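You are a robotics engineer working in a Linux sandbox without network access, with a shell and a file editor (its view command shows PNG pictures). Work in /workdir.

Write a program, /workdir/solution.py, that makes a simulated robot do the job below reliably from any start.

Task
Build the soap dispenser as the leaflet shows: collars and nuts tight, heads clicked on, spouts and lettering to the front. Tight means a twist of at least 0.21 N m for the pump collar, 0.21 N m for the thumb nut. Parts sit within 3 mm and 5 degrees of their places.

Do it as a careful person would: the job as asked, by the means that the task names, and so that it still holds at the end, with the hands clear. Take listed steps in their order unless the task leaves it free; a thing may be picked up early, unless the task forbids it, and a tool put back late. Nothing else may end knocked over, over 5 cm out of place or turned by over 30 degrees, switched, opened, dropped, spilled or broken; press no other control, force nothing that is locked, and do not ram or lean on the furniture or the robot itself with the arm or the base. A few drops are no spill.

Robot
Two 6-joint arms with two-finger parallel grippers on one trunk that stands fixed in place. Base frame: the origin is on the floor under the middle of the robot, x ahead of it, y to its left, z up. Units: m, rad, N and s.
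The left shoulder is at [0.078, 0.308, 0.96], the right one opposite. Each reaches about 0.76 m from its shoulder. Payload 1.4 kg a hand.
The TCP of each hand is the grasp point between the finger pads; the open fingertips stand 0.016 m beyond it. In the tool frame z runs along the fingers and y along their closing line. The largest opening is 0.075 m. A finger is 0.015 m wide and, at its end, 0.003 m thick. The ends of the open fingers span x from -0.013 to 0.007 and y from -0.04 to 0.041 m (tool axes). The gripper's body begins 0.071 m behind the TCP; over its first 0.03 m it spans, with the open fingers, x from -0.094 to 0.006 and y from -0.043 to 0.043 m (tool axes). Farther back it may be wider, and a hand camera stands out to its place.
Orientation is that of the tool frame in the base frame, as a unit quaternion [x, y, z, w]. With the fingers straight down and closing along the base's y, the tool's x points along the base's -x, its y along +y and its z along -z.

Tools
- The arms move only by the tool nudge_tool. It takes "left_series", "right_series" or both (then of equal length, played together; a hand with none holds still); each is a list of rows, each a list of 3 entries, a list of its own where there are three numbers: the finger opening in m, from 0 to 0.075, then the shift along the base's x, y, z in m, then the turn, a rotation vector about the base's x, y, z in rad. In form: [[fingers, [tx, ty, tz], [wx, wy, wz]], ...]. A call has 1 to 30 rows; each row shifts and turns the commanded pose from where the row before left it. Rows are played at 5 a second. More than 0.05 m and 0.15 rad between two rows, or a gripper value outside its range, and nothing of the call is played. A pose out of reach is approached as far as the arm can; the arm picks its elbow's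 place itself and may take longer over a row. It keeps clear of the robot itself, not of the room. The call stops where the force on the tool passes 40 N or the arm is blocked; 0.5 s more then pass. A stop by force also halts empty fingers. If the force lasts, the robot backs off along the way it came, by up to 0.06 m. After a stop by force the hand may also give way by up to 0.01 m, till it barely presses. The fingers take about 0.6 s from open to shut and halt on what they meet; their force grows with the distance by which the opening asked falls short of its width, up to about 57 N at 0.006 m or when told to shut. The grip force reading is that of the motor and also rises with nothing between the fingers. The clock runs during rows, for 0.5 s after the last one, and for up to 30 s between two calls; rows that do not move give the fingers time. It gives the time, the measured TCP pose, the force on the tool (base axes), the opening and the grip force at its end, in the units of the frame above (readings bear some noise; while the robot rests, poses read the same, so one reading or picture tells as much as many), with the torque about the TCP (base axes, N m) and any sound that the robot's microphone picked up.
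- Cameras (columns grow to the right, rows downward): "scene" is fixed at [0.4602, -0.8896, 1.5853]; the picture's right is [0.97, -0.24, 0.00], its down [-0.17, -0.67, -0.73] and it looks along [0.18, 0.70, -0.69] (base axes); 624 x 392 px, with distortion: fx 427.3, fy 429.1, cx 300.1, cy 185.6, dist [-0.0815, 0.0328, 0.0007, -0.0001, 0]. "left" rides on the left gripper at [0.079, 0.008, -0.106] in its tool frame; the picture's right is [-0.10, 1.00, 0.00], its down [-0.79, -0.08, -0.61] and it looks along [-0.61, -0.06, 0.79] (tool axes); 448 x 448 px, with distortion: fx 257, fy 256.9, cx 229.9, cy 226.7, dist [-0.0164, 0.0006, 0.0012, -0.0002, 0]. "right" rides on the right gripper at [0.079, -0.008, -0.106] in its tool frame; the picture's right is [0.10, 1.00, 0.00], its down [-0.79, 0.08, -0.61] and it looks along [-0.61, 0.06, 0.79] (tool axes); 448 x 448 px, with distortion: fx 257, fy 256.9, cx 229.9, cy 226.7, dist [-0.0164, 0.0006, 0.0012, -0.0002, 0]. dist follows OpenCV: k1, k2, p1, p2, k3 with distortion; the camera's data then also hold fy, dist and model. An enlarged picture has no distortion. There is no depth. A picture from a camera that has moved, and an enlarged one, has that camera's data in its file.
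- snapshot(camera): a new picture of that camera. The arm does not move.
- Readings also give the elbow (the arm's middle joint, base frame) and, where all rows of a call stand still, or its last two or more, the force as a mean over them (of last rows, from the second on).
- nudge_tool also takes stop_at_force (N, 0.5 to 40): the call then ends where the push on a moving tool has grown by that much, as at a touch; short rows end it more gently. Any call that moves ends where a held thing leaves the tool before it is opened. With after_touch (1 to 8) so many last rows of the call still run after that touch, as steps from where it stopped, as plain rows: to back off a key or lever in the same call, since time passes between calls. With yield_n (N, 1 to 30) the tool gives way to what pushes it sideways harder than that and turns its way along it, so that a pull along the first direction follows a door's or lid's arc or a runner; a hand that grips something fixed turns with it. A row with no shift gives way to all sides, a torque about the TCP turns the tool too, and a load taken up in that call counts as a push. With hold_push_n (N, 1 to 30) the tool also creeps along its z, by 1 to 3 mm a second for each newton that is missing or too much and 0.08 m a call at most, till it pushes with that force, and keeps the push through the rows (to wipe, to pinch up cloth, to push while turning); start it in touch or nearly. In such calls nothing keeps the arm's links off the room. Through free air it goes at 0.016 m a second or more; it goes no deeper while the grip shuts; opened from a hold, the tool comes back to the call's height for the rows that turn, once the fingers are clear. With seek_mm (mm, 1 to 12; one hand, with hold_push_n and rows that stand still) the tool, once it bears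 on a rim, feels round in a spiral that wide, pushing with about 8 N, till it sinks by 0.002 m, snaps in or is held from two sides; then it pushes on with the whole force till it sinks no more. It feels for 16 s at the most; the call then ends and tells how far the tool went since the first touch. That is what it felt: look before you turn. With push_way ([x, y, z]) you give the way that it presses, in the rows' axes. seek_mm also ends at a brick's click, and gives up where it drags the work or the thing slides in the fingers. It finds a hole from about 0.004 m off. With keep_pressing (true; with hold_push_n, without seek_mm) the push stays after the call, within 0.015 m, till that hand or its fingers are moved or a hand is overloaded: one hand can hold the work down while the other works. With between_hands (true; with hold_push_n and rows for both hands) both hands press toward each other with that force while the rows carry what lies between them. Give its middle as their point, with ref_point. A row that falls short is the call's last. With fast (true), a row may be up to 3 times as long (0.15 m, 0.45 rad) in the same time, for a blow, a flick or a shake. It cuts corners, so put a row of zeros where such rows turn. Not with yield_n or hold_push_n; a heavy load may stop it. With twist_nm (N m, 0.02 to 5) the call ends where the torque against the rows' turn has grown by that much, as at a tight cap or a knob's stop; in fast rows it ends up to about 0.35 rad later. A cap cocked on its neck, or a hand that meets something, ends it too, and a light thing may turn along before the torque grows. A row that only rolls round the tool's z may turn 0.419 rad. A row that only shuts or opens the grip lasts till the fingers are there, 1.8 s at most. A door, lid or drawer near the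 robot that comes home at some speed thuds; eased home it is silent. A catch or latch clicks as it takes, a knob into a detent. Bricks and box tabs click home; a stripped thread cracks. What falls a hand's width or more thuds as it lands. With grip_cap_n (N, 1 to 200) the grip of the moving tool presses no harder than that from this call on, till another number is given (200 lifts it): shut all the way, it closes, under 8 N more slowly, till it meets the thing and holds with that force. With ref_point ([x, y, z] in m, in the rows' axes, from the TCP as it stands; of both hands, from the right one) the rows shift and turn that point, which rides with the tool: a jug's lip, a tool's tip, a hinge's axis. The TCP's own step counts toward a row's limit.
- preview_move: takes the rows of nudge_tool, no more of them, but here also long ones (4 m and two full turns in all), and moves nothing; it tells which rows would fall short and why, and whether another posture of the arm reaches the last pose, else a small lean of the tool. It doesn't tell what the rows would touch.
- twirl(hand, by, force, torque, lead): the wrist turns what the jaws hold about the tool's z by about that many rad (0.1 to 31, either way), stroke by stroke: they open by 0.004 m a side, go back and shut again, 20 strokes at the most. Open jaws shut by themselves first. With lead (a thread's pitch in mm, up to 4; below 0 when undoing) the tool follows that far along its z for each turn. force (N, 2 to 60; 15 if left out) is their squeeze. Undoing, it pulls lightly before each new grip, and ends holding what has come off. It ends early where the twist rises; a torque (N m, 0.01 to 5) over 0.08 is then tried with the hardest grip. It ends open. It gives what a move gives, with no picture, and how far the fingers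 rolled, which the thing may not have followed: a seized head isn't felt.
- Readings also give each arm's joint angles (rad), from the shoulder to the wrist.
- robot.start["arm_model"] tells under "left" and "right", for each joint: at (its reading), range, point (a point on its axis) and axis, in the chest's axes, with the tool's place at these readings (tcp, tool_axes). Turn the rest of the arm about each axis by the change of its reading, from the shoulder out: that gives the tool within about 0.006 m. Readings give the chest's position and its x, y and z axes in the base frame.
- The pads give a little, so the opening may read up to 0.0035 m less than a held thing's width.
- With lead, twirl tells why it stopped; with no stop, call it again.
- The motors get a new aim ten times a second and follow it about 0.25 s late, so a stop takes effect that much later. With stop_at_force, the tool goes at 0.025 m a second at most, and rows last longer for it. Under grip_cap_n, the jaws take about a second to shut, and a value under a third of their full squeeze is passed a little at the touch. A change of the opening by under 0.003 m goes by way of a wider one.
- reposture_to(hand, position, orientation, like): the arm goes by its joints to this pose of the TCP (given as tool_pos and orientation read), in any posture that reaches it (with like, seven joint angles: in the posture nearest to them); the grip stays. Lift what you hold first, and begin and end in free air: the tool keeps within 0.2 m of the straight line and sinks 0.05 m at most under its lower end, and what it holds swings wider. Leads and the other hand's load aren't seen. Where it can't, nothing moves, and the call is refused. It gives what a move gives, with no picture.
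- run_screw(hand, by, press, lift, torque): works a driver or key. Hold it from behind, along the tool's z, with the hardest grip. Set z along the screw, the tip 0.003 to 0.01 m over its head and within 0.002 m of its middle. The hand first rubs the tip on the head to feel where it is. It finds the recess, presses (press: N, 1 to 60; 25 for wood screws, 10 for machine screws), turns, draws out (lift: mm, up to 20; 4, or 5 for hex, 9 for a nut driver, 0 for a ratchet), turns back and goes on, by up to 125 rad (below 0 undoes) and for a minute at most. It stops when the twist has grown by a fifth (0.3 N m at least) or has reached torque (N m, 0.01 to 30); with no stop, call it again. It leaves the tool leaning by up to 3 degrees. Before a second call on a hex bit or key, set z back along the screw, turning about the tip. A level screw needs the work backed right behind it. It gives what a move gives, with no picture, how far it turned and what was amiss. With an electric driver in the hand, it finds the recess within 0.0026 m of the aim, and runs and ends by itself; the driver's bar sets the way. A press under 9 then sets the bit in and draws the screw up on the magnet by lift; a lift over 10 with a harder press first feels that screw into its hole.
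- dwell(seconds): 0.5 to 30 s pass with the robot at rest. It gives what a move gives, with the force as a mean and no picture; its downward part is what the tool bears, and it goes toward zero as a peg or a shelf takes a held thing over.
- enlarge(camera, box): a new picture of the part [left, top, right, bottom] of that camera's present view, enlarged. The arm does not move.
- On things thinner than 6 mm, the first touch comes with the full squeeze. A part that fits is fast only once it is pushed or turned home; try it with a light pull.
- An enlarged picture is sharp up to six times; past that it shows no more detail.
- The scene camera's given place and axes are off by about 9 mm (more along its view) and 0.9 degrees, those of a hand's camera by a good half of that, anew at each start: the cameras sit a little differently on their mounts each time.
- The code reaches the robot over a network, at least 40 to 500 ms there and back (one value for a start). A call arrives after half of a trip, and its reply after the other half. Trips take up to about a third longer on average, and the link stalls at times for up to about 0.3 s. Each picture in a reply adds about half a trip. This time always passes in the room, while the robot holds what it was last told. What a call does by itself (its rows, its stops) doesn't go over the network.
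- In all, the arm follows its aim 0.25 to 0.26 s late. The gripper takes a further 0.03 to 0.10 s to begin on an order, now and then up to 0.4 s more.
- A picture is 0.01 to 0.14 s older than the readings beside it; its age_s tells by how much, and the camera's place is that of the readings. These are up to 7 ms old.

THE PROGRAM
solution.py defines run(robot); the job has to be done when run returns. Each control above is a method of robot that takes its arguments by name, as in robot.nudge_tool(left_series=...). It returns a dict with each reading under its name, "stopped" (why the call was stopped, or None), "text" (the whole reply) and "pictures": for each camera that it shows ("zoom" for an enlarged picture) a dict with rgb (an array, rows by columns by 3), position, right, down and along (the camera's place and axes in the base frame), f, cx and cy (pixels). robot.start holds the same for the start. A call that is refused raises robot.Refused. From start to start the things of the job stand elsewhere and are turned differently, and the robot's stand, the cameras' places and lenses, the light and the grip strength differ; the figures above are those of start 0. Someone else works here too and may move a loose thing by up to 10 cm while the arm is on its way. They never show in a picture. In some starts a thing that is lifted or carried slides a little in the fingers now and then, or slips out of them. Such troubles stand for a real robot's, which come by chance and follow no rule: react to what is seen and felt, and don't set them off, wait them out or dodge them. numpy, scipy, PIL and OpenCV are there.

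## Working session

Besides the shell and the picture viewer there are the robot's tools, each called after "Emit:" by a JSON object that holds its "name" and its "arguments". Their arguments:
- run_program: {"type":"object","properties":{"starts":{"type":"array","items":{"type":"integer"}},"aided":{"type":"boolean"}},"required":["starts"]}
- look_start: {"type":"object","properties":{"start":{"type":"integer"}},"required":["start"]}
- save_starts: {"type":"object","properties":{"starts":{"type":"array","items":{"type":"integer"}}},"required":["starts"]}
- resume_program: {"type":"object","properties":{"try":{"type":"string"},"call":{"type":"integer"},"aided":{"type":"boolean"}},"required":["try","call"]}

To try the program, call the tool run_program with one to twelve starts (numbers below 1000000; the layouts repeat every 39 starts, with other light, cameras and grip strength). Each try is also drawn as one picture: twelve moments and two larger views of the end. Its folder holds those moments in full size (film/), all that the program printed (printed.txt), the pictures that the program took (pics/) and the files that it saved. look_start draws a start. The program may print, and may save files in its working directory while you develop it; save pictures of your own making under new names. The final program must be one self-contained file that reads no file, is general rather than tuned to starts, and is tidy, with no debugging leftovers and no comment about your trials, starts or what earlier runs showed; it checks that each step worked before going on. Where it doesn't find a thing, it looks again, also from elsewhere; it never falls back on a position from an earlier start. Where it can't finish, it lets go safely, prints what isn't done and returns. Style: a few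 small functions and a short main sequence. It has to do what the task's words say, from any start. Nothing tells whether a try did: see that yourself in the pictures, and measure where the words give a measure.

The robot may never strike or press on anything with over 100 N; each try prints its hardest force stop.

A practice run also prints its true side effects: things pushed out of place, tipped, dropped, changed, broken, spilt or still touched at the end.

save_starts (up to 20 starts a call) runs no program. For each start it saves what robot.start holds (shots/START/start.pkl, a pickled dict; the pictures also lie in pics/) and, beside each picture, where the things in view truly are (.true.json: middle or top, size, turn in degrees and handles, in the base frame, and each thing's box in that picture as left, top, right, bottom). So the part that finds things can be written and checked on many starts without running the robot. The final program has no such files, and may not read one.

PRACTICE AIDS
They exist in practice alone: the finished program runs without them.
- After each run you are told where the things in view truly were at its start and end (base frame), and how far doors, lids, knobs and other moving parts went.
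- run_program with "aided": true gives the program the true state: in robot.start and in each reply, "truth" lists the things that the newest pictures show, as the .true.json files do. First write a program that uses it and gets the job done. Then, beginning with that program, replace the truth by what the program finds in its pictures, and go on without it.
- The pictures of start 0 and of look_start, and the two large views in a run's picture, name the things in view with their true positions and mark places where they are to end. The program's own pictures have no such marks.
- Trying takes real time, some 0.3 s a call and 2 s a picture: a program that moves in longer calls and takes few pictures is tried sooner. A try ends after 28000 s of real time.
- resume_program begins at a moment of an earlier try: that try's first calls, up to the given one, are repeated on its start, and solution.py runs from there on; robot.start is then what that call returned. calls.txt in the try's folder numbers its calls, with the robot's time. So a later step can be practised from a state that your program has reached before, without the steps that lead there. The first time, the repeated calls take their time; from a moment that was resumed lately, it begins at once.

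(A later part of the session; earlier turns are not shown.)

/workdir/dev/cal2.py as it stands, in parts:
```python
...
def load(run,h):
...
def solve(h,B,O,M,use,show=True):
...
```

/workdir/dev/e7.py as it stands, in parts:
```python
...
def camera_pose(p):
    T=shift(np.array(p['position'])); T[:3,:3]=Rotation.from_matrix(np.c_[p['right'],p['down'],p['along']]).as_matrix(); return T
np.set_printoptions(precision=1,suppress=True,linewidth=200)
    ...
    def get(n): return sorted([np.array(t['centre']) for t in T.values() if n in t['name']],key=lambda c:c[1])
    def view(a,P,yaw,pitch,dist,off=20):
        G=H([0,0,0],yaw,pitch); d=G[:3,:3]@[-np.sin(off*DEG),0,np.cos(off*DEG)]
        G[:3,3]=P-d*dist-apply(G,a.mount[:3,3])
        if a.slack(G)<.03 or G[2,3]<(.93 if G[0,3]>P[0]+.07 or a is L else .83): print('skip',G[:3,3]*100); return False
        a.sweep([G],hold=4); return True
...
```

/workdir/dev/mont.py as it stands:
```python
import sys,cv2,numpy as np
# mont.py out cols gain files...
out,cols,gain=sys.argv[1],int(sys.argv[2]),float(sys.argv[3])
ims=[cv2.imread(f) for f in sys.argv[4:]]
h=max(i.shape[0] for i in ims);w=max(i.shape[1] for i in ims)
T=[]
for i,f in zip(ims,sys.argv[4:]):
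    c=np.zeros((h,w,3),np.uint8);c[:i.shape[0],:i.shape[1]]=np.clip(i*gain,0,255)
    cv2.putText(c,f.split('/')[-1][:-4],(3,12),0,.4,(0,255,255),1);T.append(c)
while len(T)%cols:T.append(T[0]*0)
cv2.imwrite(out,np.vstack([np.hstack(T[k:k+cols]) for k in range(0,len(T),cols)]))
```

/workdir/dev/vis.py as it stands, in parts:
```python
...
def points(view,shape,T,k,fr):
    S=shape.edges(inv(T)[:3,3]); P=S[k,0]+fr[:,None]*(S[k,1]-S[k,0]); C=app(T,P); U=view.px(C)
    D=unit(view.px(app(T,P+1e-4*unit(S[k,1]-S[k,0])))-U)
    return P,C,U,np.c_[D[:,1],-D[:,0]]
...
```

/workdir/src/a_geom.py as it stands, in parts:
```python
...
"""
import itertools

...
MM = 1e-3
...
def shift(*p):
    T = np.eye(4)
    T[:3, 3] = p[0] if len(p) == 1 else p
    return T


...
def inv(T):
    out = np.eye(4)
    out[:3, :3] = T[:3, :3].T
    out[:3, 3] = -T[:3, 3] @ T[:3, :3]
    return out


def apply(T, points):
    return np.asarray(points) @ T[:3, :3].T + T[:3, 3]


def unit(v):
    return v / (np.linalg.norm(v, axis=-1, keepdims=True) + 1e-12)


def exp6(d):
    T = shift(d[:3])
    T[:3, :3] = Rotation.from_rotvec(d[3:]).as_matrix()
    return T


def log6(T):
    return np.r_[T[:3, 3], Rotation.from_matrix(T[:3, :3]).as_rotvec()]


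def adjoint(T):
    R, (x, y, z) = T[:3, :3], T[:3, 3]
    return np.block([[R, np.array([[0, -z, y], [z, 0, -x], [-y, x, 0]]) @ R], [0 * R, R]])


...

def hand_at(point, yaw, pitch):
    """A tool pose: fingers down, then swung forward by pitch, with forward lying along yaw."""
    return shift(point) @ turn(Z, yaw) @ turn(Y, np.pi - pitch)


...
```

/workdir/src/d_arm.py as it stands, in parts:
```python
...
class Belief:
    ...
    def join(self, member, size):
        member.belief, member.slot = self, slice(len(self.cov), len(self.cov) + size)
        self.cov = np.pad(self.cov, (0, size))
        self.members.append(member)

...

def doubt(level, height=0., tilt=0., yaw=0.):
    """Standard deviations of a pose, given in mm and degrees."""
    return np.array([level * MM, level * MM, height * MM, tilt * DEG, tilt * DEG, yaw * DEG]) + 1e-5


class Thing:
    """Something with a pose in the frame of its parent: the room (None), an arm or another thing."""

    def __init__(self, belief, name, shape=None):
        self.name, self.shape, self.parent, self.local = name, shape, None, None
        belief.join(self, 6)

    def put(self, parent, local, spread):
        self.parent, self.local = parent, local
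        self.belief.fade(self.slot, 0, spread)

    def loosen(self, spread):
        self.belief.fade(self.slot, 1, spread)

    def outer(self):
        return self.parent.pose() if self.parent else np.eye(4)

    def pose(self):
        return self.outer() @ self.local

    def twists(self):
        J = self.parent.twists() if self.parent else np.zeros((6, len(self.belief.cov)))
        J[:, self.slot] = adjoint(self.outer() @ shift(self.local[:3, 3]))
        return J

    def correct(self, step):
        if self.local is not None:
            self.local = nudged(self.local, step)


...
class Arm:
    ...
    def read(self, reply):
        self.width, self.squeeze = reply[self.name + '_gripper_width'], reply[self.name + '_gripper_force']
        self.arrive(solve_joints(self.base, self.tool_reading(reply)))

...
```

View /workdir/dev/v.png

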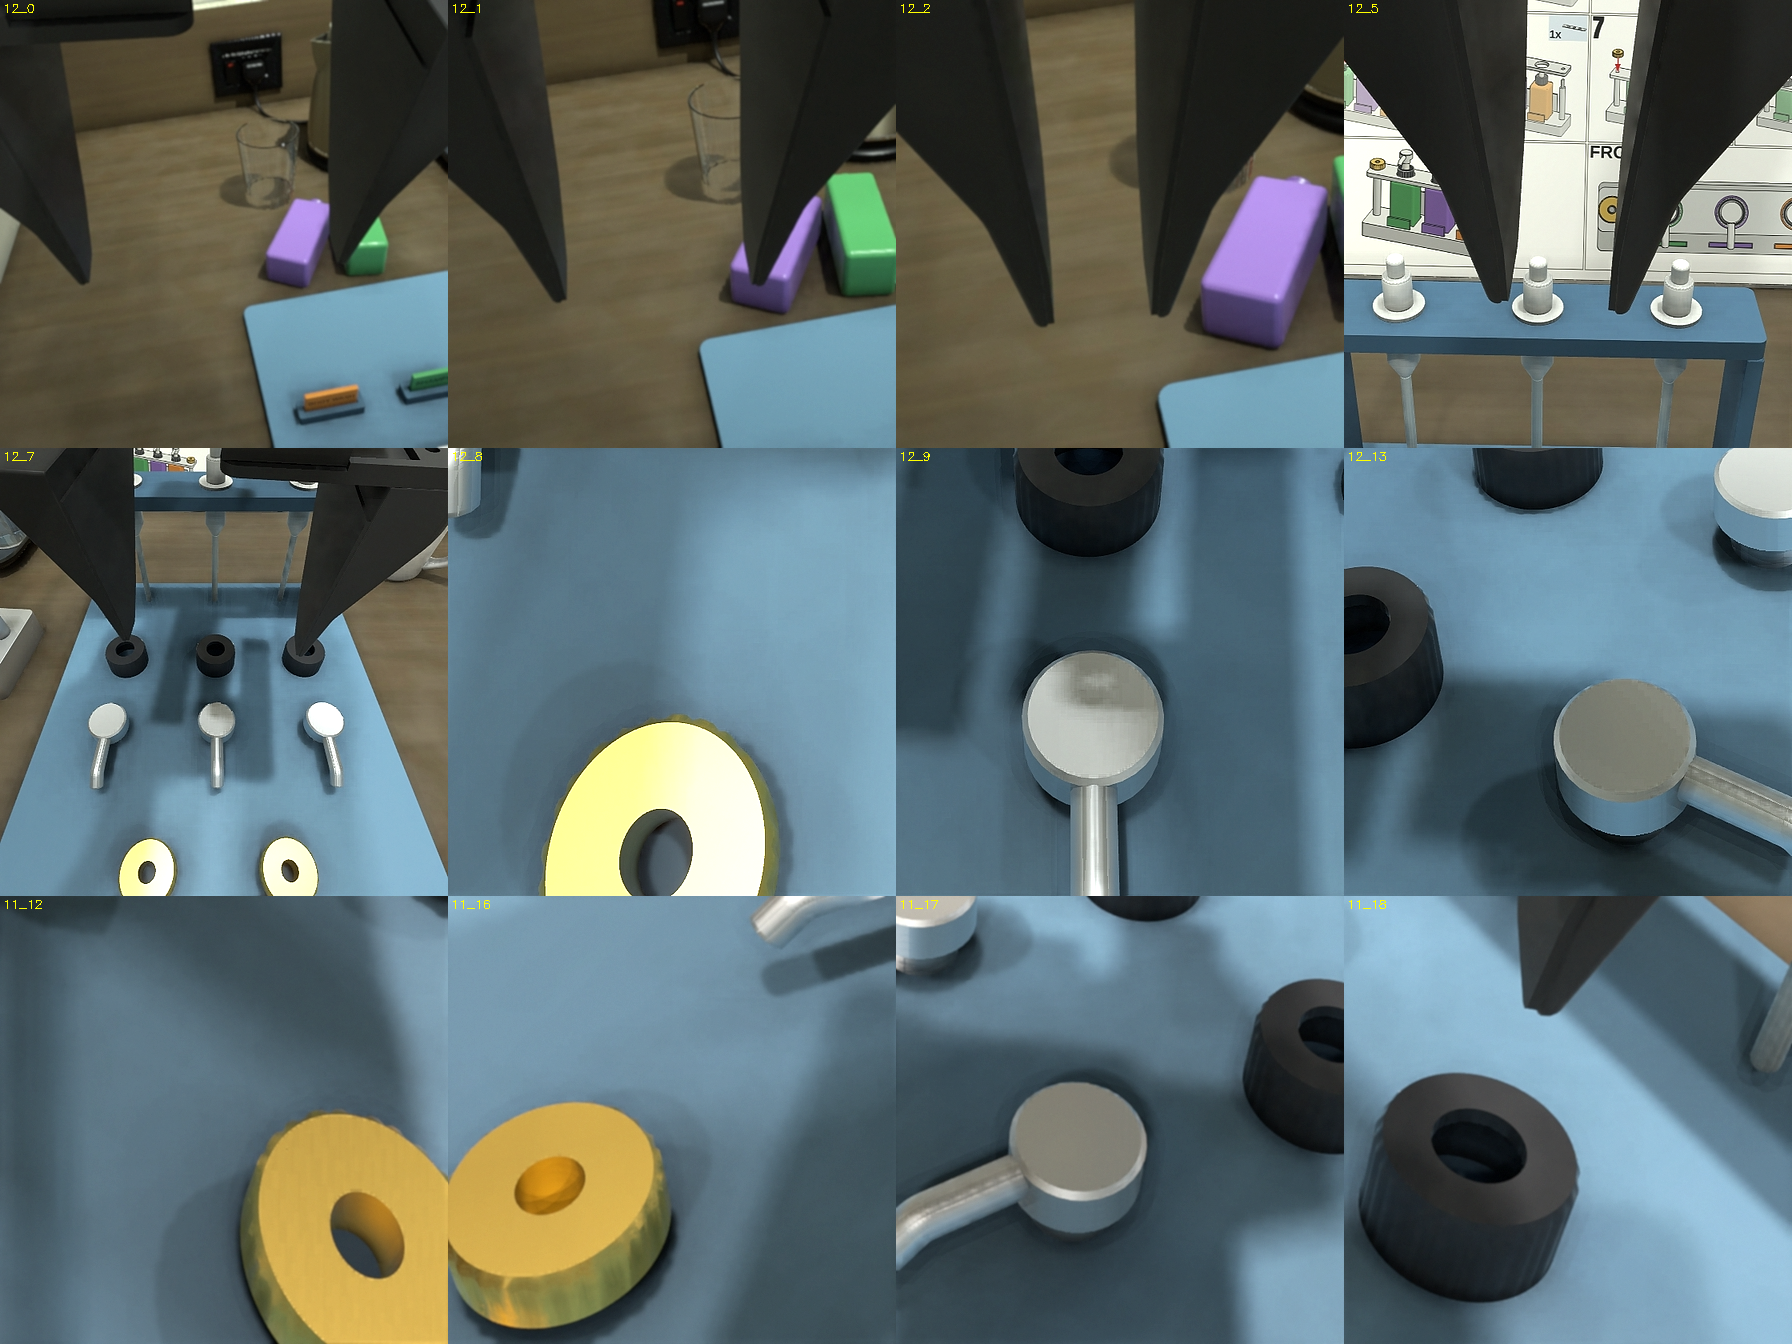

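```bash
cd /workdir/src && cat > b_shape.py <<'EOF'


# ---------------------------------------------------------------- models of things (given in mm)

def circle(radius, z, x=0., y=0., count=40):
    t = np.linspace(0, 2 * np.pi, count, endpoint=False)
    return np.c_[x + radius * np.cos(t), y + radius * np.sin(t), np.full(count, z)]


def oblong(xs, ys, z, radius=0.):
    corners = np.array([[xs[1], ys[1]], [xs[0], ys[1]], [xs[0], ys[0]], [xs[1], ys[0]]])
    centres = corners - radius * np.array([[1, 1], [-1, 1], [-1, -1], [1, -1]])
    t = (np.arange(4)[:, None] + np.linspace(0, 1, 5 if radius else 1)) * np.pi / 2
    flat = (centres[:, None] + radius * np.stack([np.cos(t), np.sin(t)], 2)).reshape(-1, 2)
    return np.c_[flat, np.full(len(flat), z)]


class Shape:
    """Convex solids, whose outlines show as edges, and creases drawn on them."""

    def __init__(self, colour=None):
        self.colour, self.points, self.creases, self.solids = colour, np.zeros((0, 3)), np.zeros((0, 2), int), []

    def add(self, points):
        self.points = np.r_[self.points, np.asarray(points) * MM]
        return np.arange(len(self.points) - len(points), len(self.points))

    def crease(self, points, closed=True):
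        ids = self.add(points)
        self.creases = np.r_[self.creases, np.c_[ids, np.roll(ids, -1)][:len(ids) if closed else -1]]
        return self

    def solid(self, *parts, outlined=True):
        ids = self.add(np.concatenate(parts))
        planes = np.unique(ConvexHull(self.points[ids]).equations.round(6), axis=0)
        self.solids.append((ids, planes, outlined))
        return self

    def box(self, xs, ys, zs, radius=0.):
        low, high = (oblong(xs, ys, z, radius) for z in zs)
        if not radius:
            for edge in zip(low, high):
                self.crease(edge, closed=False)
        return self.solid(low, high).crease(high).crease(low)

    def lathe(self, *profile, x=0., y=0., rims=()):
        """A convex turned solid through (radius, z) points; rims lists the points that show as creases."""
        for i in rims:
            self.crease(circle(*profile[i], x, y))
        return self.solid(*(circle(*point, x, y) for point in profile))

    def hides(self, points, eye, grow):
        """Which of these points cannot be seen from the eye when the solids are grown."""
        hidden, rays = np.zeros(len(points), bool), unit(points - eye)
        for ids, planes, _ in self.solids:
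            low, high = self.points[ids].min(0), self.points[ids].max(0)
            middle = (low + high) / 2 - eye
            near = np.flatnonzero(middle @ middle - (rays @ middle) ** 2 < (np.linalg.norm(high - low) / 2 + .003) ** 2)
            at_point = points[near] @ planes[:, :3].T + planes[:, 3] - grow
            at_eye = planes[:, :3] @ eye + planes[:, 3] - grow
            crossing = at_point / (at_point - at_eye + 1e-12)
            enters = np.where(at_point > 0, np.where(at_eye > 0, 2, crossing), 0).max(1)
            leaves = np.where((at_eye > 0) & (at_point <= 0), crossing, 1).min(1)
            hidden[near] |= enters < leaves
        return hidden
EOF
cat > c_see.py <<'EOF'


# ---------------------------------------------------------------- fitting models to pictures

# hue and its tolerance in degrees, least and most saturation
COLOURS = {'green': (135, 35, .25, 1), 'purple': (268, 32, .2, 1), 'orange': (28, 13, .62, 1),
           'gold': (50, 20, .4, 1), 'blue': (205, 22, .22, 1), 'grey': (0, 180, 0, .24), 'black': (0, 180, 0, .5)}


def camera_pose(picture):
    T = shift(picture['position'])
    T[:3, :3] = Rotation.from_matrix(np.c_[picture['right'], picture['down'], picture['along']]).as_matrix()
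    return T


class View:
    """An undistorted picture, its edges, and the screens (shape, pose, margin) that stand in the way."""

    def __init__(self, picture):
        self.focus, self.centre = picture['f'], np.array([picture['cx'], picture['cy']])
        self.size, self.screens = np.array(picture['rgb'].shape[1::-1]), []
        self.smooth = cv2.GaussianBlur(picture['rgb'].astype(np.float32), (0, 0), 1)
        light = self.smooth.mean(2, keepdims=True)
        layers = np.concatenate([light, 1.5 * (self.smooth - light)], 2)
        gx, gy = cv2.Sobel(layers, -1, 1, 0) / 8, cv2.Sobel(layers, -1, 0, 1) / 8
        xx, xy, yy = (gx * gx).sum(2), (gx * gy).sum(2), (gy * gy).sum(2)
        floor = 3 * np.sqrt(np.median(xx + yy)) + .024 * cv2.GaussianBlur(light, (0, 0), 4) + .05
        self.tensor = np.stack([xx, xy, yy, floor], 2).astype(np.float32)

    def pixels(self, points):
        return points[..., :2] / points[..., 2:] * self.focus + self.centre

    def rays(self, pixels):
        return np.c_[(pixels - self.centre) / self.focus, np.ones(len(pixels))]

    def coloured(self, colour):
        hue, saturation, value = cv2.split(cv2.cvtColor(self.smooth / 255, cv2.COLOR_RGB2HSV))
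        middle, tolerance, least, most = COLOURS[colour]
        mask = (abs((hue - middle + 180) % 360 - 180) <= tolerance) & (saturation >= least) & (saturation <= most)
        dark = value < .5 * np.percentile(value, 75)
        return mask & (dark if colour == 'black' else value > .08)

    def edges(self, pixels, normals):
        """The strength of an edge across these normals, raw and on a scale from 0 to 1."""
        xx, xy, yy, floor = np.moveaxis(
            cv2.remap(self.tensor, pixels.astype(np.float32), None, cv2.INTER_LINEAR), -1, 0)
        a, b = normals.astype(np.float32).T[..., None]
        across = np.maximum(xx * a * a + 2 * xy * a * b + yy * b * b, 0)
        strength = np.maximum(np.sqrt(across) - 1.5 * np.sqrt(np.maximum(xx + yy - across, 0)), 0)
        return strength, (strength / (strength + floor + 1e-3)) ** 2


class Outline:
    """Evenly spaced points on the edges of a shape that can be seen in a view."""

    def __init__(self, view, shape, T, step=4., screened=True):
        seen = apply(T, shape.points)
        flat = view.pixels(np.c_[seen[:, :2], np.maximum(seen[:, 2], .005)])
        pairs = [shape.creases]
        for ids, _, outlined in shape.solids:
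            if outlined:
                hull = ids[cv2.convexHull(flat[ids].astype(np.float32), returnPoints=False)[:, 0]]
                pairs.append(np.c_[hull, np.roll(hull, -1)])
        pairs = np.concatenate(pairs)
        pairs = pairs[(seen[pairs, 2] > .02).all(1)]
        lengths = np.linalg.norm(flat[pairs[:, 1]] - flat[pairs[:, 0]], axis=1).clip(0, 2000)
        marks = np.arange(step / 2, lengths.sum(), step)
        which = np.searchsorted(np.cumsum(lengths), marks)
        self.view, self.pairs = view, pairs[which]
        self.shares = 1 - (np.cumsum(lengths)[which] - marks) / lengths[which]
        self.bind(shape)
        pixels = view.pixels(apply(T, self.points))
        self.keep(((pixels > 3) & (pixels < view.size - 4)).all(1))
        self.keep(~shape.hides(self.points, inv(T)[:3, 3], -.15 * MM))
        self.unscreened = len(self.points)
        for other, pose, margin in view.screens if screened else ():
            if other is not shape or abs(pose - T).max() > 1e-9:
                self.keep(~other.hides(apply(inv(pose) @ T, self.points), inv(pose)[:3, 3], margin))

    def bind(self, shape):
        start, end = shape.points[self.pairs.T]
        self.points, self.tangents = start + self.shares[:, None] * (end - start), unit(end - start)

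    def keep(self, chosen):
        for name in 'pairs', 'shares', 'points', 'tangents':
            setattr(self, name, getattr(self, name)[chosen])

    def project(self, T):
        """Pixels and edge normals of the points, and how the pixels move with the pose."""
        seen = apply(T, self.points)
        slope = np.concatenate([np.tile(np.eye(2), (len(seen), 1, 1)), -seen[:, :2, None] / seen[:, 2:, None]], 2)
        slope = slope * (self.view.focus / seen[:, 2:, None]) @ T[:3, :3]
        along = unit(np.einsum('nij,nj->ni', slope, self.tangents))
        motion = np.concatenate([slope, np.cross(self.points[:, None], slope)], 2)
        return self.view.pixels(seen), along[:, ::-1] * [1, -1], motion

    def match(self, T, sigma):
        """For each point the offset of the best edge nearby, its worth, and the offset's slope in the pose."""
        pixels, normals, motion = self.project(T)
        steps = np.arange(-np.ceil(3 * sigma) - 1, np.ceil(3 * sigma) + 2)
        strength, worth = self.view.edges(pixels[:, None] + steps[:, None] * normals[:, None], normals)
        a, b, c = strength[:, :-2], strength[:, 1:-1], strength[:, 2:]
        offsets = steps[1:-1] + np.clip((a - c) / np.minimum(a - 2 * b + c, -1e-6) / 2, -.5, .5)
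        worth = np.where((b >= a) & (b > c), worth[:, 1:-1] * np.exp(-(offsets / sigma) ** 2 / 2), 0)
        best = np.arange(len(pixels)), worth.argmax(1)
        return offsets[best], worth[best], np.einsum('ni,nij->nj', normals, motion)
EOF
cat > /workdir/dev/lib.py <<'EOF'
import pickle,glob,time,sys,os
_src=os.environ.get('SRC','abc')
for _f in sorted(glob.glob('/workdir/src/[%s]_*.py'%_src)): exec(compile(open(_f).read(),_f,'exec'),globals())
np.set_printoptions(precision=2,suppress=True,linewidth=200)
def draw(view,items,scale=1,gain=1.3,flip=True):
    im=cv2.resize(np.clip(view.smooth[...,::-1]*float(gain),0,255).astype(np.uint8),None,fx=scale,fy=scale,interpolation=cv2.INTER_CUBIC)
    for shape,T in items:
        o=Outline(view,shape,T,3 if scale==1 else 2)
        if len(o.points):
            for u,w in zip(o.project(T)[0],o.match(T,1.2)[1]):
                x,y=np.round((u+.5)*scale-.5).astype(int); im[y:y+scale,x:x+scale]=(0,255,0) if w>.15 else (255,0,255)
    return im[::-1,::-1].copy() if flip else im
def sheet(ims,cols,name='/workdir/dev/v.png'):
    ims=list(ims); h=max(i.shape[0] for i in ims); w=max(i.shape[1] for i in ims)
    ims=[cv2.copyMakeBorder(i,0,h-i.shape[0],0,w-i.shape[1],0) for i in ims]
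    while len(ims)%cols: ims.append(ims[0]*0)
    cv2.imwrite(name,np.vstack([np.hstack(ims[k:k+cols]) for k in range(0,len(ims),cols)]))
def bundle(par,sd,make,obs,sigs=(4,3,2,2,1.5,1.2,1.2,1.2),quiet=False):
    """make(dims)->dict of shapes; par: dims (scalars) and poses (arrays); obs: (view, shape name, fn(par)->T, pose names, screens fn)"""
    par={k:np.array(v,float) for k,v in par.items()}; p0={k:v.copy() for k,v in par.items()}; idx={}; n=0
    for k in sd: idx[k]=n; n+=par[k].size
    W=np.concatenate([np.ones(par[k].size)/np.ravel(sd[k])**2 for k in sd]); flat=lambda p:np.concatenate([p[k].ravel() for k in sd])
    dims=[k for k in sd if par[k].ndim==0]
    for sig in sigs:
        H=np.diag(W); g=-W*(flat(par)-flat(p0)); sc=[]; S=make(par); S2={k:make({**par,k:par[k]+.01}) for k in dims}
        for v,name,fn,names,scr in obs:
            T=fn(par); v.screens=scr(par,S) if scr else []; o=Outline(v,S[name],T,3)
            if len(o.points)<5: continue
            U,N,_=o.project(T); d,w,Jp=o.match(T,sig); sc.append(w.mean()); cols=[]; J=[]; P=o.points
            for nm in names:
                if nm in sd:
                    for i in range(par[nm].size):
                        q=dict(par); q[nm]=par[nm].copy(); q[nm].flat[i]+=1e-6; J.append(Jp@log6(inv(T)@fn(q))/1e-6); cols.append(idx[nm]+i)
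            for k in dims:
                if abs(S2[k][name].points-S[name].points).max()>0:
                    o.bind(S2[k][name]); J.append(((v.pixels(apply(T,o.points))-U)*N).sum(1)/.01); cols.append(idx[k])
            J=np.array(J).T; w=w/sig**2/2; H[np.ix_(cols,cols)]+=J.T@(J*w[:,None]); g[cols]+=J.T@(w*d)
        x=np.linalg.solve(H,g)
        for k in sd: par[k]=par[k]+x[idx[k]:idx[k]+par[k].size].reshape(par[k].shape)
    e=np.sqrt(np.diag(np.linalg.inv(H)))
    if not quiet: print('score %.2f'%np.mean(sc),' '.join('%s=%.2f(%.2f)'%(k,par[k],e[idx[k]]) for k in dims))
    return par
EOF
cd /workdir && python3 dev/mont.py dev/v.png 4 1.25 dev/d/12_{6,19,23,24,25,26,28,29}.png dev/d/11_{23,25,28,29}.png
```

```text
(no output)
```

View /workdir/dev/v.png

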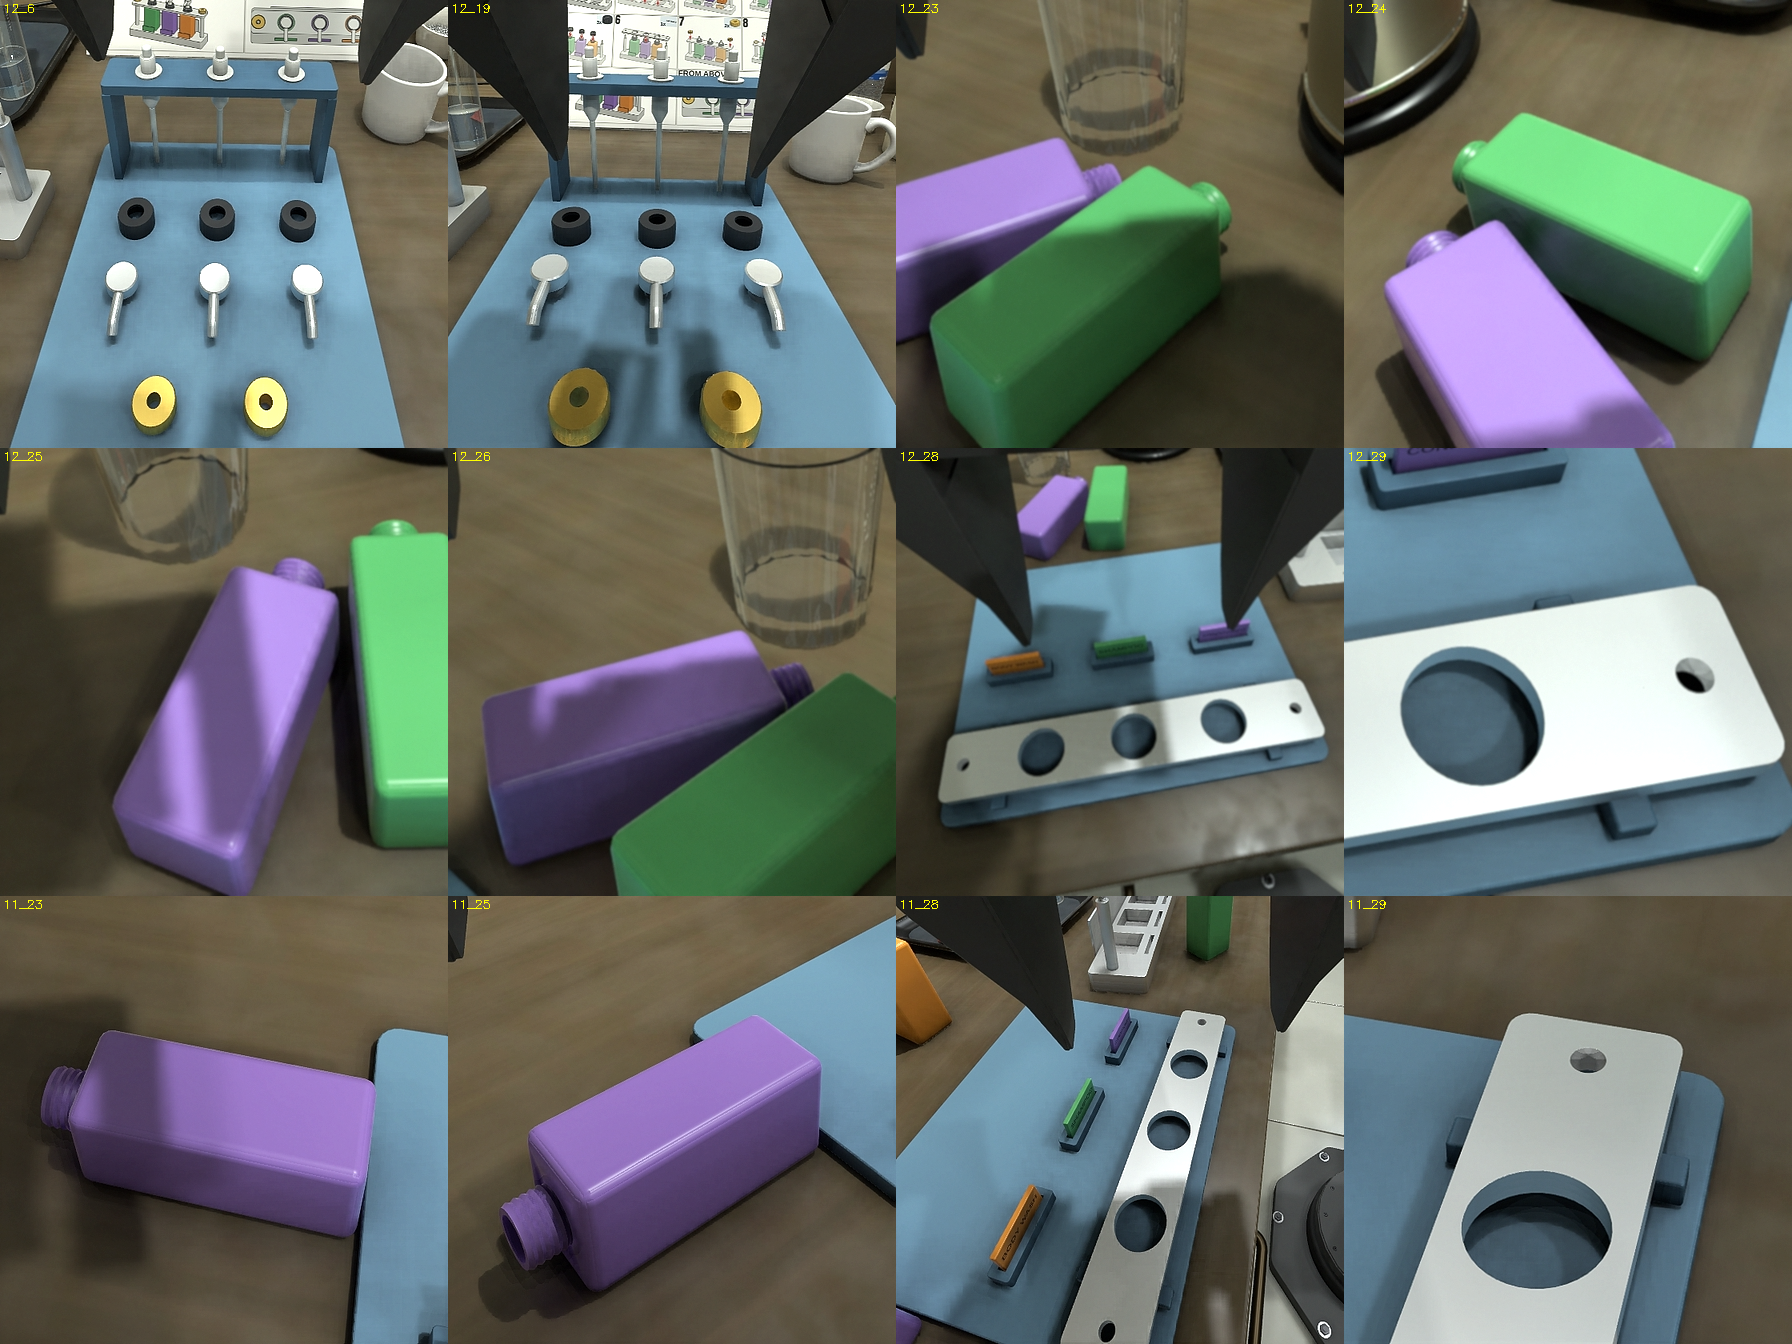

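```bash
cd /workdir/src && cat >> c_see.py <<'EOF'


def ball_grid(radii, limit):
    """Integer points inside an ellipsoid, or None if there are too many."""
    grid = np.zeros((1, 0))
    for k, radius in enumerate(radii):
        ticks = np.arange(-int(radius), int(radius) + 1)
        grid = np.c_[np.repeat(grid, len(ticks), 0), np.tile(ticks, len(grid))]
        grid = grid[((grid / radii[:k + 1]) ** 2).sum(1) <= 1]
        if len(grid) > limit:
            return None
    return grid


def peaks(scores, places, apart, count):
    """Indices of the best scores whose places lie apart."""
    scores, found = scores.copy(), []
    while len(found) < count and len(scores) and scores.max() > -1:
        found.append(scores.argmax())
        scores[np.linalg.norm(places - places[found[-1]], axis=1) < apart] = -1
    return found


def guesses(view, shape, T, cov, count):
    """Searches the doubt about a pose; gives the likeliest poses and the coarseness in pixels."""
    outline = Outline(view, shape, T)
    if len(outline.points) < 12:
        return [], 0
    outline.keep(np.linspace(0, len(outline.points) - 1, min(len(outline.points), 110)).astype(int))
    pixels, normals, motion = outline.project(T)
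    root = np.linalg.cholesky(cov)
    _, sizes, ways = np.linalg.svd(np.einsum('ni,nij->nj', normals, motion) @ root / len(pixels) ** .5, False)
    step = 2.2
    while (grid := ball_grid(3.2 * sizes / step + 1e-6, 9000)) is None:
        step *= 1.2
    sigmas = grid * step / (sizes + 1e-6)
    moves = sigmas @ ways @ root.T
    spots = pixels[:, None] + (motion @ moves.T).transpose(0, 2, 1)
    scores = view.blurred(step / 2).edges(spots, normals)[1].mean(0) * np.exp(-(sigmas ** 2).sum(1) / 80)
    return [T @ exp6(moves[i]) for i in peaks(scores, grid, 2.3, count)], step


class Fit:
    """A pose refined on the edges in a view, from a guess and against an expectation."""

    def __init__(self, view, shape, guess, expected, cov, sigma):
        self.pose, self.score, self.count, prior = guess, 0, 0, np.linalg.inv(cov)
        for stage in np.geomspace(max(sigma, 1.2), 1.2, 4):
            outline = Outline(view, shape, self.pose)
            if len(outline.points) < 12:
                self.score = 0
                return
            for last in 0, 0, 1:
                offsets, worth, slope = outline.match(self.pose, stage)
                self.weight, self.pull = (slope.T * worth / stage ** 2 @ term for term in (slope, offsets))
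                off = log6(inv(expected) @ self.pose)
                if not last or stage > 1.3:
                    self.pose = self.pose @ exp6(np.linalg.solve(self.weight + prior, self.pull - prior @ off))
        self.score, self.count, self.surprise = worth.mean(), len(worth), off @ prior @ off
        self.temper(outline.points)

    def temper(self, points, flaw=.12 * MM):
        """Limits the trust in the fit by what a small flaw of the model would do to it."""
        middle, eye = points.mean(0), inv(self.pose)[:3, 3]
        ratio = flaw / np.linalg.norm(points.std(0))
        floor = np.diag([flaw ** 2 / 2] * 3 + [ratio ** 2] * 3)
        floor[:3, :3] += np.outer(middle - eye, middle - eye) * ratio ** 2 / 4
        carry = adjoint(shift(middle))
        damp = np.linalg.inv(np.eye(6) + self.weight @ carry @ floor @ carry.T)
        self.weight, self.pull = damp @ self.weight, damp @ self.pull

    def merit(self):
        return self.score * np.exp(-self.surprise / 120) if self.score else 0


def best_fit(view, shape, expected, cov, count=3):
    cov = cov + np.diag(doubt(.2, .2, .1, .1) ** 2)
    poses, step = guesses(view, shape, expected, cov, count)
    return max((Fit(view, shape, pose, expected, cov, 1.2 * step) for pose in poses), key=Fit.merit, default=None)
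EOF
python3 - <<'EOF'
s=open('c_see.py').read()
s=s.replace('''    def edges(self, pixels''','''    def blurred(self, sigma):
        other = copy.copy(self)
        other.tensor = cv2.GaussianBlur(self.tensor, (0, 0), sigma)
        return other

    def edges(self, pixels''')
open('c_see.py','w').write(s)
s=open('a_geom.py').read()
s=s.replace("import itertools","import copy\nimport itertools")
d=open('d_arm.py').read()
i=d.index('def doubt('); j=d.index('class Thing')
s=s.replace('def hand_at(',d[i:j]+'def hand_at('); open('d_arm.py','w').write(d[:i]+d[j:])
open('a_geom.py','w').write(s)
EOF
cd /workdir/dev && cat > met1.py <<'EOF'
exec(open('/workdir/dev/lib.py').read())
D=dict(cr=15.4,cr2=14.5,ch=16.5,cc=1.5,chole=7,cb=0.,cx=-67,
 hr=12,hr2=11,hh=20,hc=1,hz=9,hn=7,hx=-125,sr=3,sz=15,sx=-27,sz2=15,ex=-36,ez=9,
 nr=13.9,nr2=13,nh=14,nc=1,nhole=4.4,nx=-200,
 fr=11.5,fz=117,ft=2,ir=6.5,ih=17,ic=.8,tr=4,th=26,tc=.8,br=6.8,bz=-26,kz=-34,ur=2.1,uz=-113,
 mx0=-240,mx1=40,my=140,mr=8,rx=18,ry=100,rt=8,lw=8)
def tube(a,b,r):
    a,b=np.array(a,float),np.array(b,float); d=unit(b-a); c=circle(r,0,count=20); c=c[:,:1]*[0,1,0]+c[:,1:2]*np.cross(d,[0,1,0]); return a+c,b+c
def collar(s,p,x,y): s.lathe((p['cr'],0),(p['cr'],p['ch']-p['cc']),(p['cr2'],p['ch']),x=x,y=y,rims=[2]).crease(circle(p['chole'],p['ch'],x,y))
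def nut(s,p,x,y): s.lathe((p['nr2'],0),(p['nr'],p['nc']),(p['nr'],p['nh']-p['nc']),(p['nr2'],p['nh']),x=x,y=y,rims=[3]).crease(circle(p['nhole'],p['nh'],x,y))
def head(s,p,x,y):
    s.lathe((p['hr'],p['hz']),(p['hr'],p['hh']-p['hc']),(p['hr2'],p['hh']),x=x,y=y,rims=[1,2]).lathe((p['hn'],0),(p['hn'],p['hz']),x=x,y=y)
    s.solid(*tube([x-11,y,p['sz']],[x+p['sx'],y,p['sz2']],p['sr'])).solid(*tube([x+p['sx'],y,p['sz2']],[x+p['ex'],y,p['ez']],p['sr']))
def insert(s,p,x,y,z):
    s.lathe((p['fr'],z),(p['fr'],z+p['ft']),x=x,y=y,rims=[1]).lathe((p['ir'],z+p['ft']),(p['ir'],z+p['ih']-p['ic']),(p['ir']-p['ic'],z+p['ih']),x=x,y=y)
    s.lathe((p['tr'],z+p['ih']),(p['tr'],z+p['th']-p['tc']),(p['tr']-p['tc'],z+p['th']),x=x,y=y)
    s.lathe((p['br'],z),(p['br'],z+p['bz']),(p['ur'],z+p['kz']),x=x,y=y).lathe((p['ur'],z+p['kz']),(p['ur'],z+p['uz']),x=x,y=y)
def make(p):
    s=Shape()
    for k in(-1,0,1): collar(s,p,p['cx'],70*k); head(s,p,p['hx'],70*k); insert(s,p,0,62*k,p['fz'])
    for k in(-1,1):
        nut(s,p,p['nx'],35*k); s.box((-p['rx'],p['rx']),sorted((k*p['ry'],k*(p['ry']-p['lw']))),(0,p['fz']-p['rt']))
    s.box((-p['rx'],p['rx']),(-p['ry'],p['ry']),(p['fz']-p['rt'],p['fz']),3)
    s.crease(oblong((p['mx0'],p['mx1']),(-p['my'],p['my']),0,p['mr']))
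    return {'m':s}
def fingers(w):
    s=Shape()
    for k in(-1,1):
        y=w*500
        for P in([(7,0,16),(-8,0,16),(7,3,16),(-8,3,16),(7,0,-15),(7,9,-15),(-40,0,-15),(-40,6,-15)],[(7,0,-15),(7,9,-15),(-40,0,-15),(-40,6,-15),(7,0,-50),(7,30,-50),(-90,0,-50),(-90,20,-50)],[(7,0,-50),(7,30,-50),(-90,0,-50),(-90,20,-50),(7,0,-71),(7,30,-71),(-90,0,-71),(-90,20,-71)]):
            s.solid((np.array(P)+[0,y,0])*[1,k,1])
    return s.solid(oblong((-94,10),(-45,45),-62),oblong((-94,10),(-45,45),-100))
FING=fingers(.075); M0=shift(.079,-.008,-.1067); M0[:3,:3]=Rotation.from_matrix(np.c_[[.097,.995,0],[-.787,.077,-.612],[-.609,.06,.791]]).as_matrix()
if __name__=='__main__':
    groups=[]
    for run,Xy in(('010_start12',(.495,-.385)),('010_start11',(.595,-.385)),('010_start1',(.545,-.385))):
        L,_=pickle.load(open(f'/workdir/runs/{run}/log.pkl','rb'))
        for e in L[6:23]:
            if e['tag']=='mat': groups.append((shift(*Xy,.758),[]))
            groups[-1][1].append(e['pic'])
    L=pickle.load(open('/workdir/runs/005_start12/log.pkl','rb'))
    for i in(17,23,29,35): groups.append((shift(.495,-.385,.758),[L[i+k]['pic'] for k in(2,0,1,3,4)]))
    S=make(D)['m']; out=[]; ims=[]
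    for W,pics in groups:
        vs=[View(p) for p in pics]; T0=inv(camera_pose(pics[0]))@W; t0=time.time()
        for v in vs: v.screens=[(FING,inv(M0),.005)]
        A=adjoint(inv(T0)); cov=A@np.diag(doubt(6,6,3,3)**2)@A.T+np.diag(doubt(2,2,1,2)**2)
        v=min(vs,key=lambda v:v.focus); f=best_fit(v,S,T0,cov,8); T=f.pose; f=best_fit(v,S,T,np.diag(doubt(3,3,1,1)**2),4); print('%.2f %.1fs'%(f.score,time.time()-t0),end=' | ')
        out.append((pics,f.pose,f.score)); ims.append(draw(v,[(S,f.pose)]))
    pickle.dump(out,open('/tmp/met1.pkl','wb')); sheet(ims[:5]+ims[5:8]+ims[-4:],4)
EOF
python3 met1.py
```

```text
0.34 2.5s | 0.41 2.1s | 0.35 2.2s | 0.37 2.2s | 0.33 2.3s | 0.35 1.9s | 0.35 2.1s | 0.31 2.2s | 0.33 2.2s | 0.30 2.4s | 0.36 1.9s | 0.38 2.1s | 0.34 2.3s | 0.36 2.1s | 0.34 2.3s | 0.31 2.5s | 0.32 2.4s | 0.27 2.2s | 0.30 2.0s | 
```

View /workdir/dev/v.png

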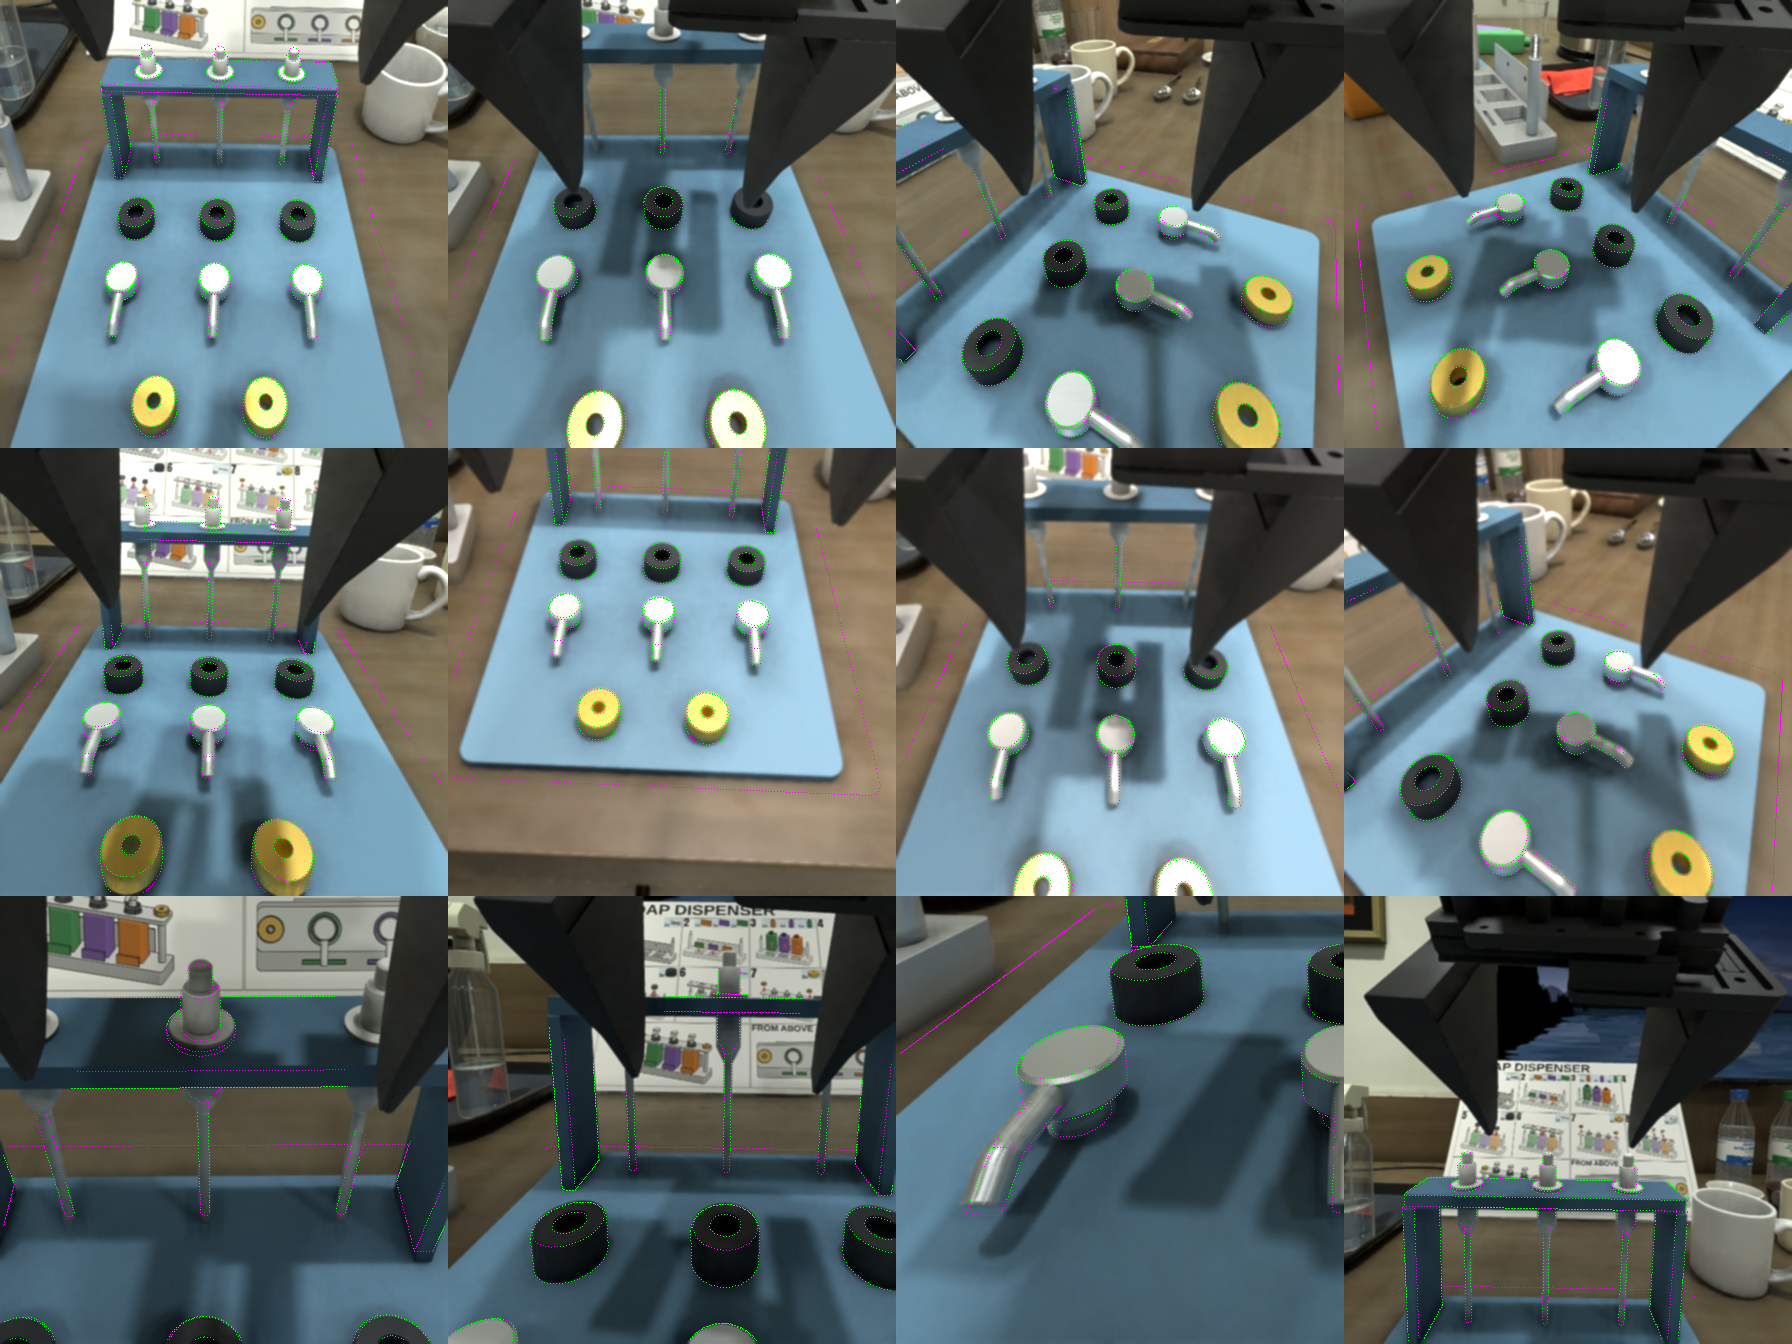

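```bash
cd /workdir/dev && cat > met2.py <<'EOF'
__name__='x'; exec(open('/workdir/dev/met1.py').read())
G=pickle.load(open('/tmp/met1.pkl','rb'))
D.update(mx0=-231,mx1=25,my=120,fz=119,rt=7,sr=3.4,hn=6.5,ex=-37,ez=10,ih=16,th=24)
try: D.update(pickle.load(open('/tmp/D.pkl','rb')))
except: pass
exec(sys.argv[1] if len(sys.argv)>1 else '')
par=dict(D); sd={k:1.5 for k in D if k!='cb'}; obs=[]
for k in('mx0','mx1','my','mr'): sd[k]=5
for g,(pics,T,sc) in enumerate(G):
    if g in(7,8,9,10,12,13): continue
    par['g%d'%g]=np.zeros(6); sd['g%d'%g]=np.array([.003]*3+[.02]*3)
    for p in pics:
        A=inv(camera_pose(p))@camera_pose(pics[0])@T
        obs.append((View(p),'m',lambda q,A=A,g=g:A@exp6(q['g%d'%g]),['g%d'%g],lambda q,S:[(FING,inv(M0),.006)]))
par=bundle(par,sd,make,obs,sigs=(5,4,3,2,1.5,1.2,1.2))
pickle.dump({k:float(par[k]) for k in D},open('/tmp/D.pkl','wb')); S=make(par)['m']
pickle.dump([(pics,T@exp6(par.get('g%d'%g,np.zeros(6))),sc) for g,(pics,T,sc) in enumerate(G)],open('/tmp/met1.pkl','wb'))
sheet([draw(obs[i][0],[(S,obs[i][2](par))]) for i in(0,2,3,6,7,8,-17,-16,-12,-9,-8,-2)],4)
EOF
time python3 met2.py
```

```text
score 0.47 cr=15.49(0.01) cr2=14.50(0.01) ch=17.02(0.03) cc=2.83(0.12) chole=7.16(0.01) cx=-67.23(0.06) hr=11.93(0.01) hr2=11.01(0.01) hh=20.23(0.04) hc=1.12(0.03) hz=9.64(0.06) hn=6.35(0.08) hx=-125.22(0.07) sr=3.78(0.01) sz=15.77(0.11) sx=-29.95(0.18) sz2=15.84(0.10) ex=-36.09(0.07) ez=11.01(0.13) nr=13.99(0.02) nr2=13.05(0.01) nh=14.46(0.07) nc=5.34(0.22) nhole=4.38(0.01) nx=-200.22(0.08) fr=11.75(0.04) fz=117.46(0.06) ft=1.92(0.03) ir=6.44(0.03) ih=17.81(0.08) ic=2.05(0.17) tr=3.91(0.04) th=24.62(0.25) tc=-0.21(0.36) br=7.51(0.05) bz=-30.43(0.24) kz=-39.75(0.15) ur=2.57(0.01) uz=-113.08(0.13) mx0=-230.12(0.10) mx1=27.09(0.13) my=119.64(0.04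) mr=9.37(0.86) rx=20.80(0.04) ry=99.09(0.06) rt=9.80(0.03) lw=6.54(0.07)
real	1m3.032s
user	1m16.496s
sys	0m1.258s
```

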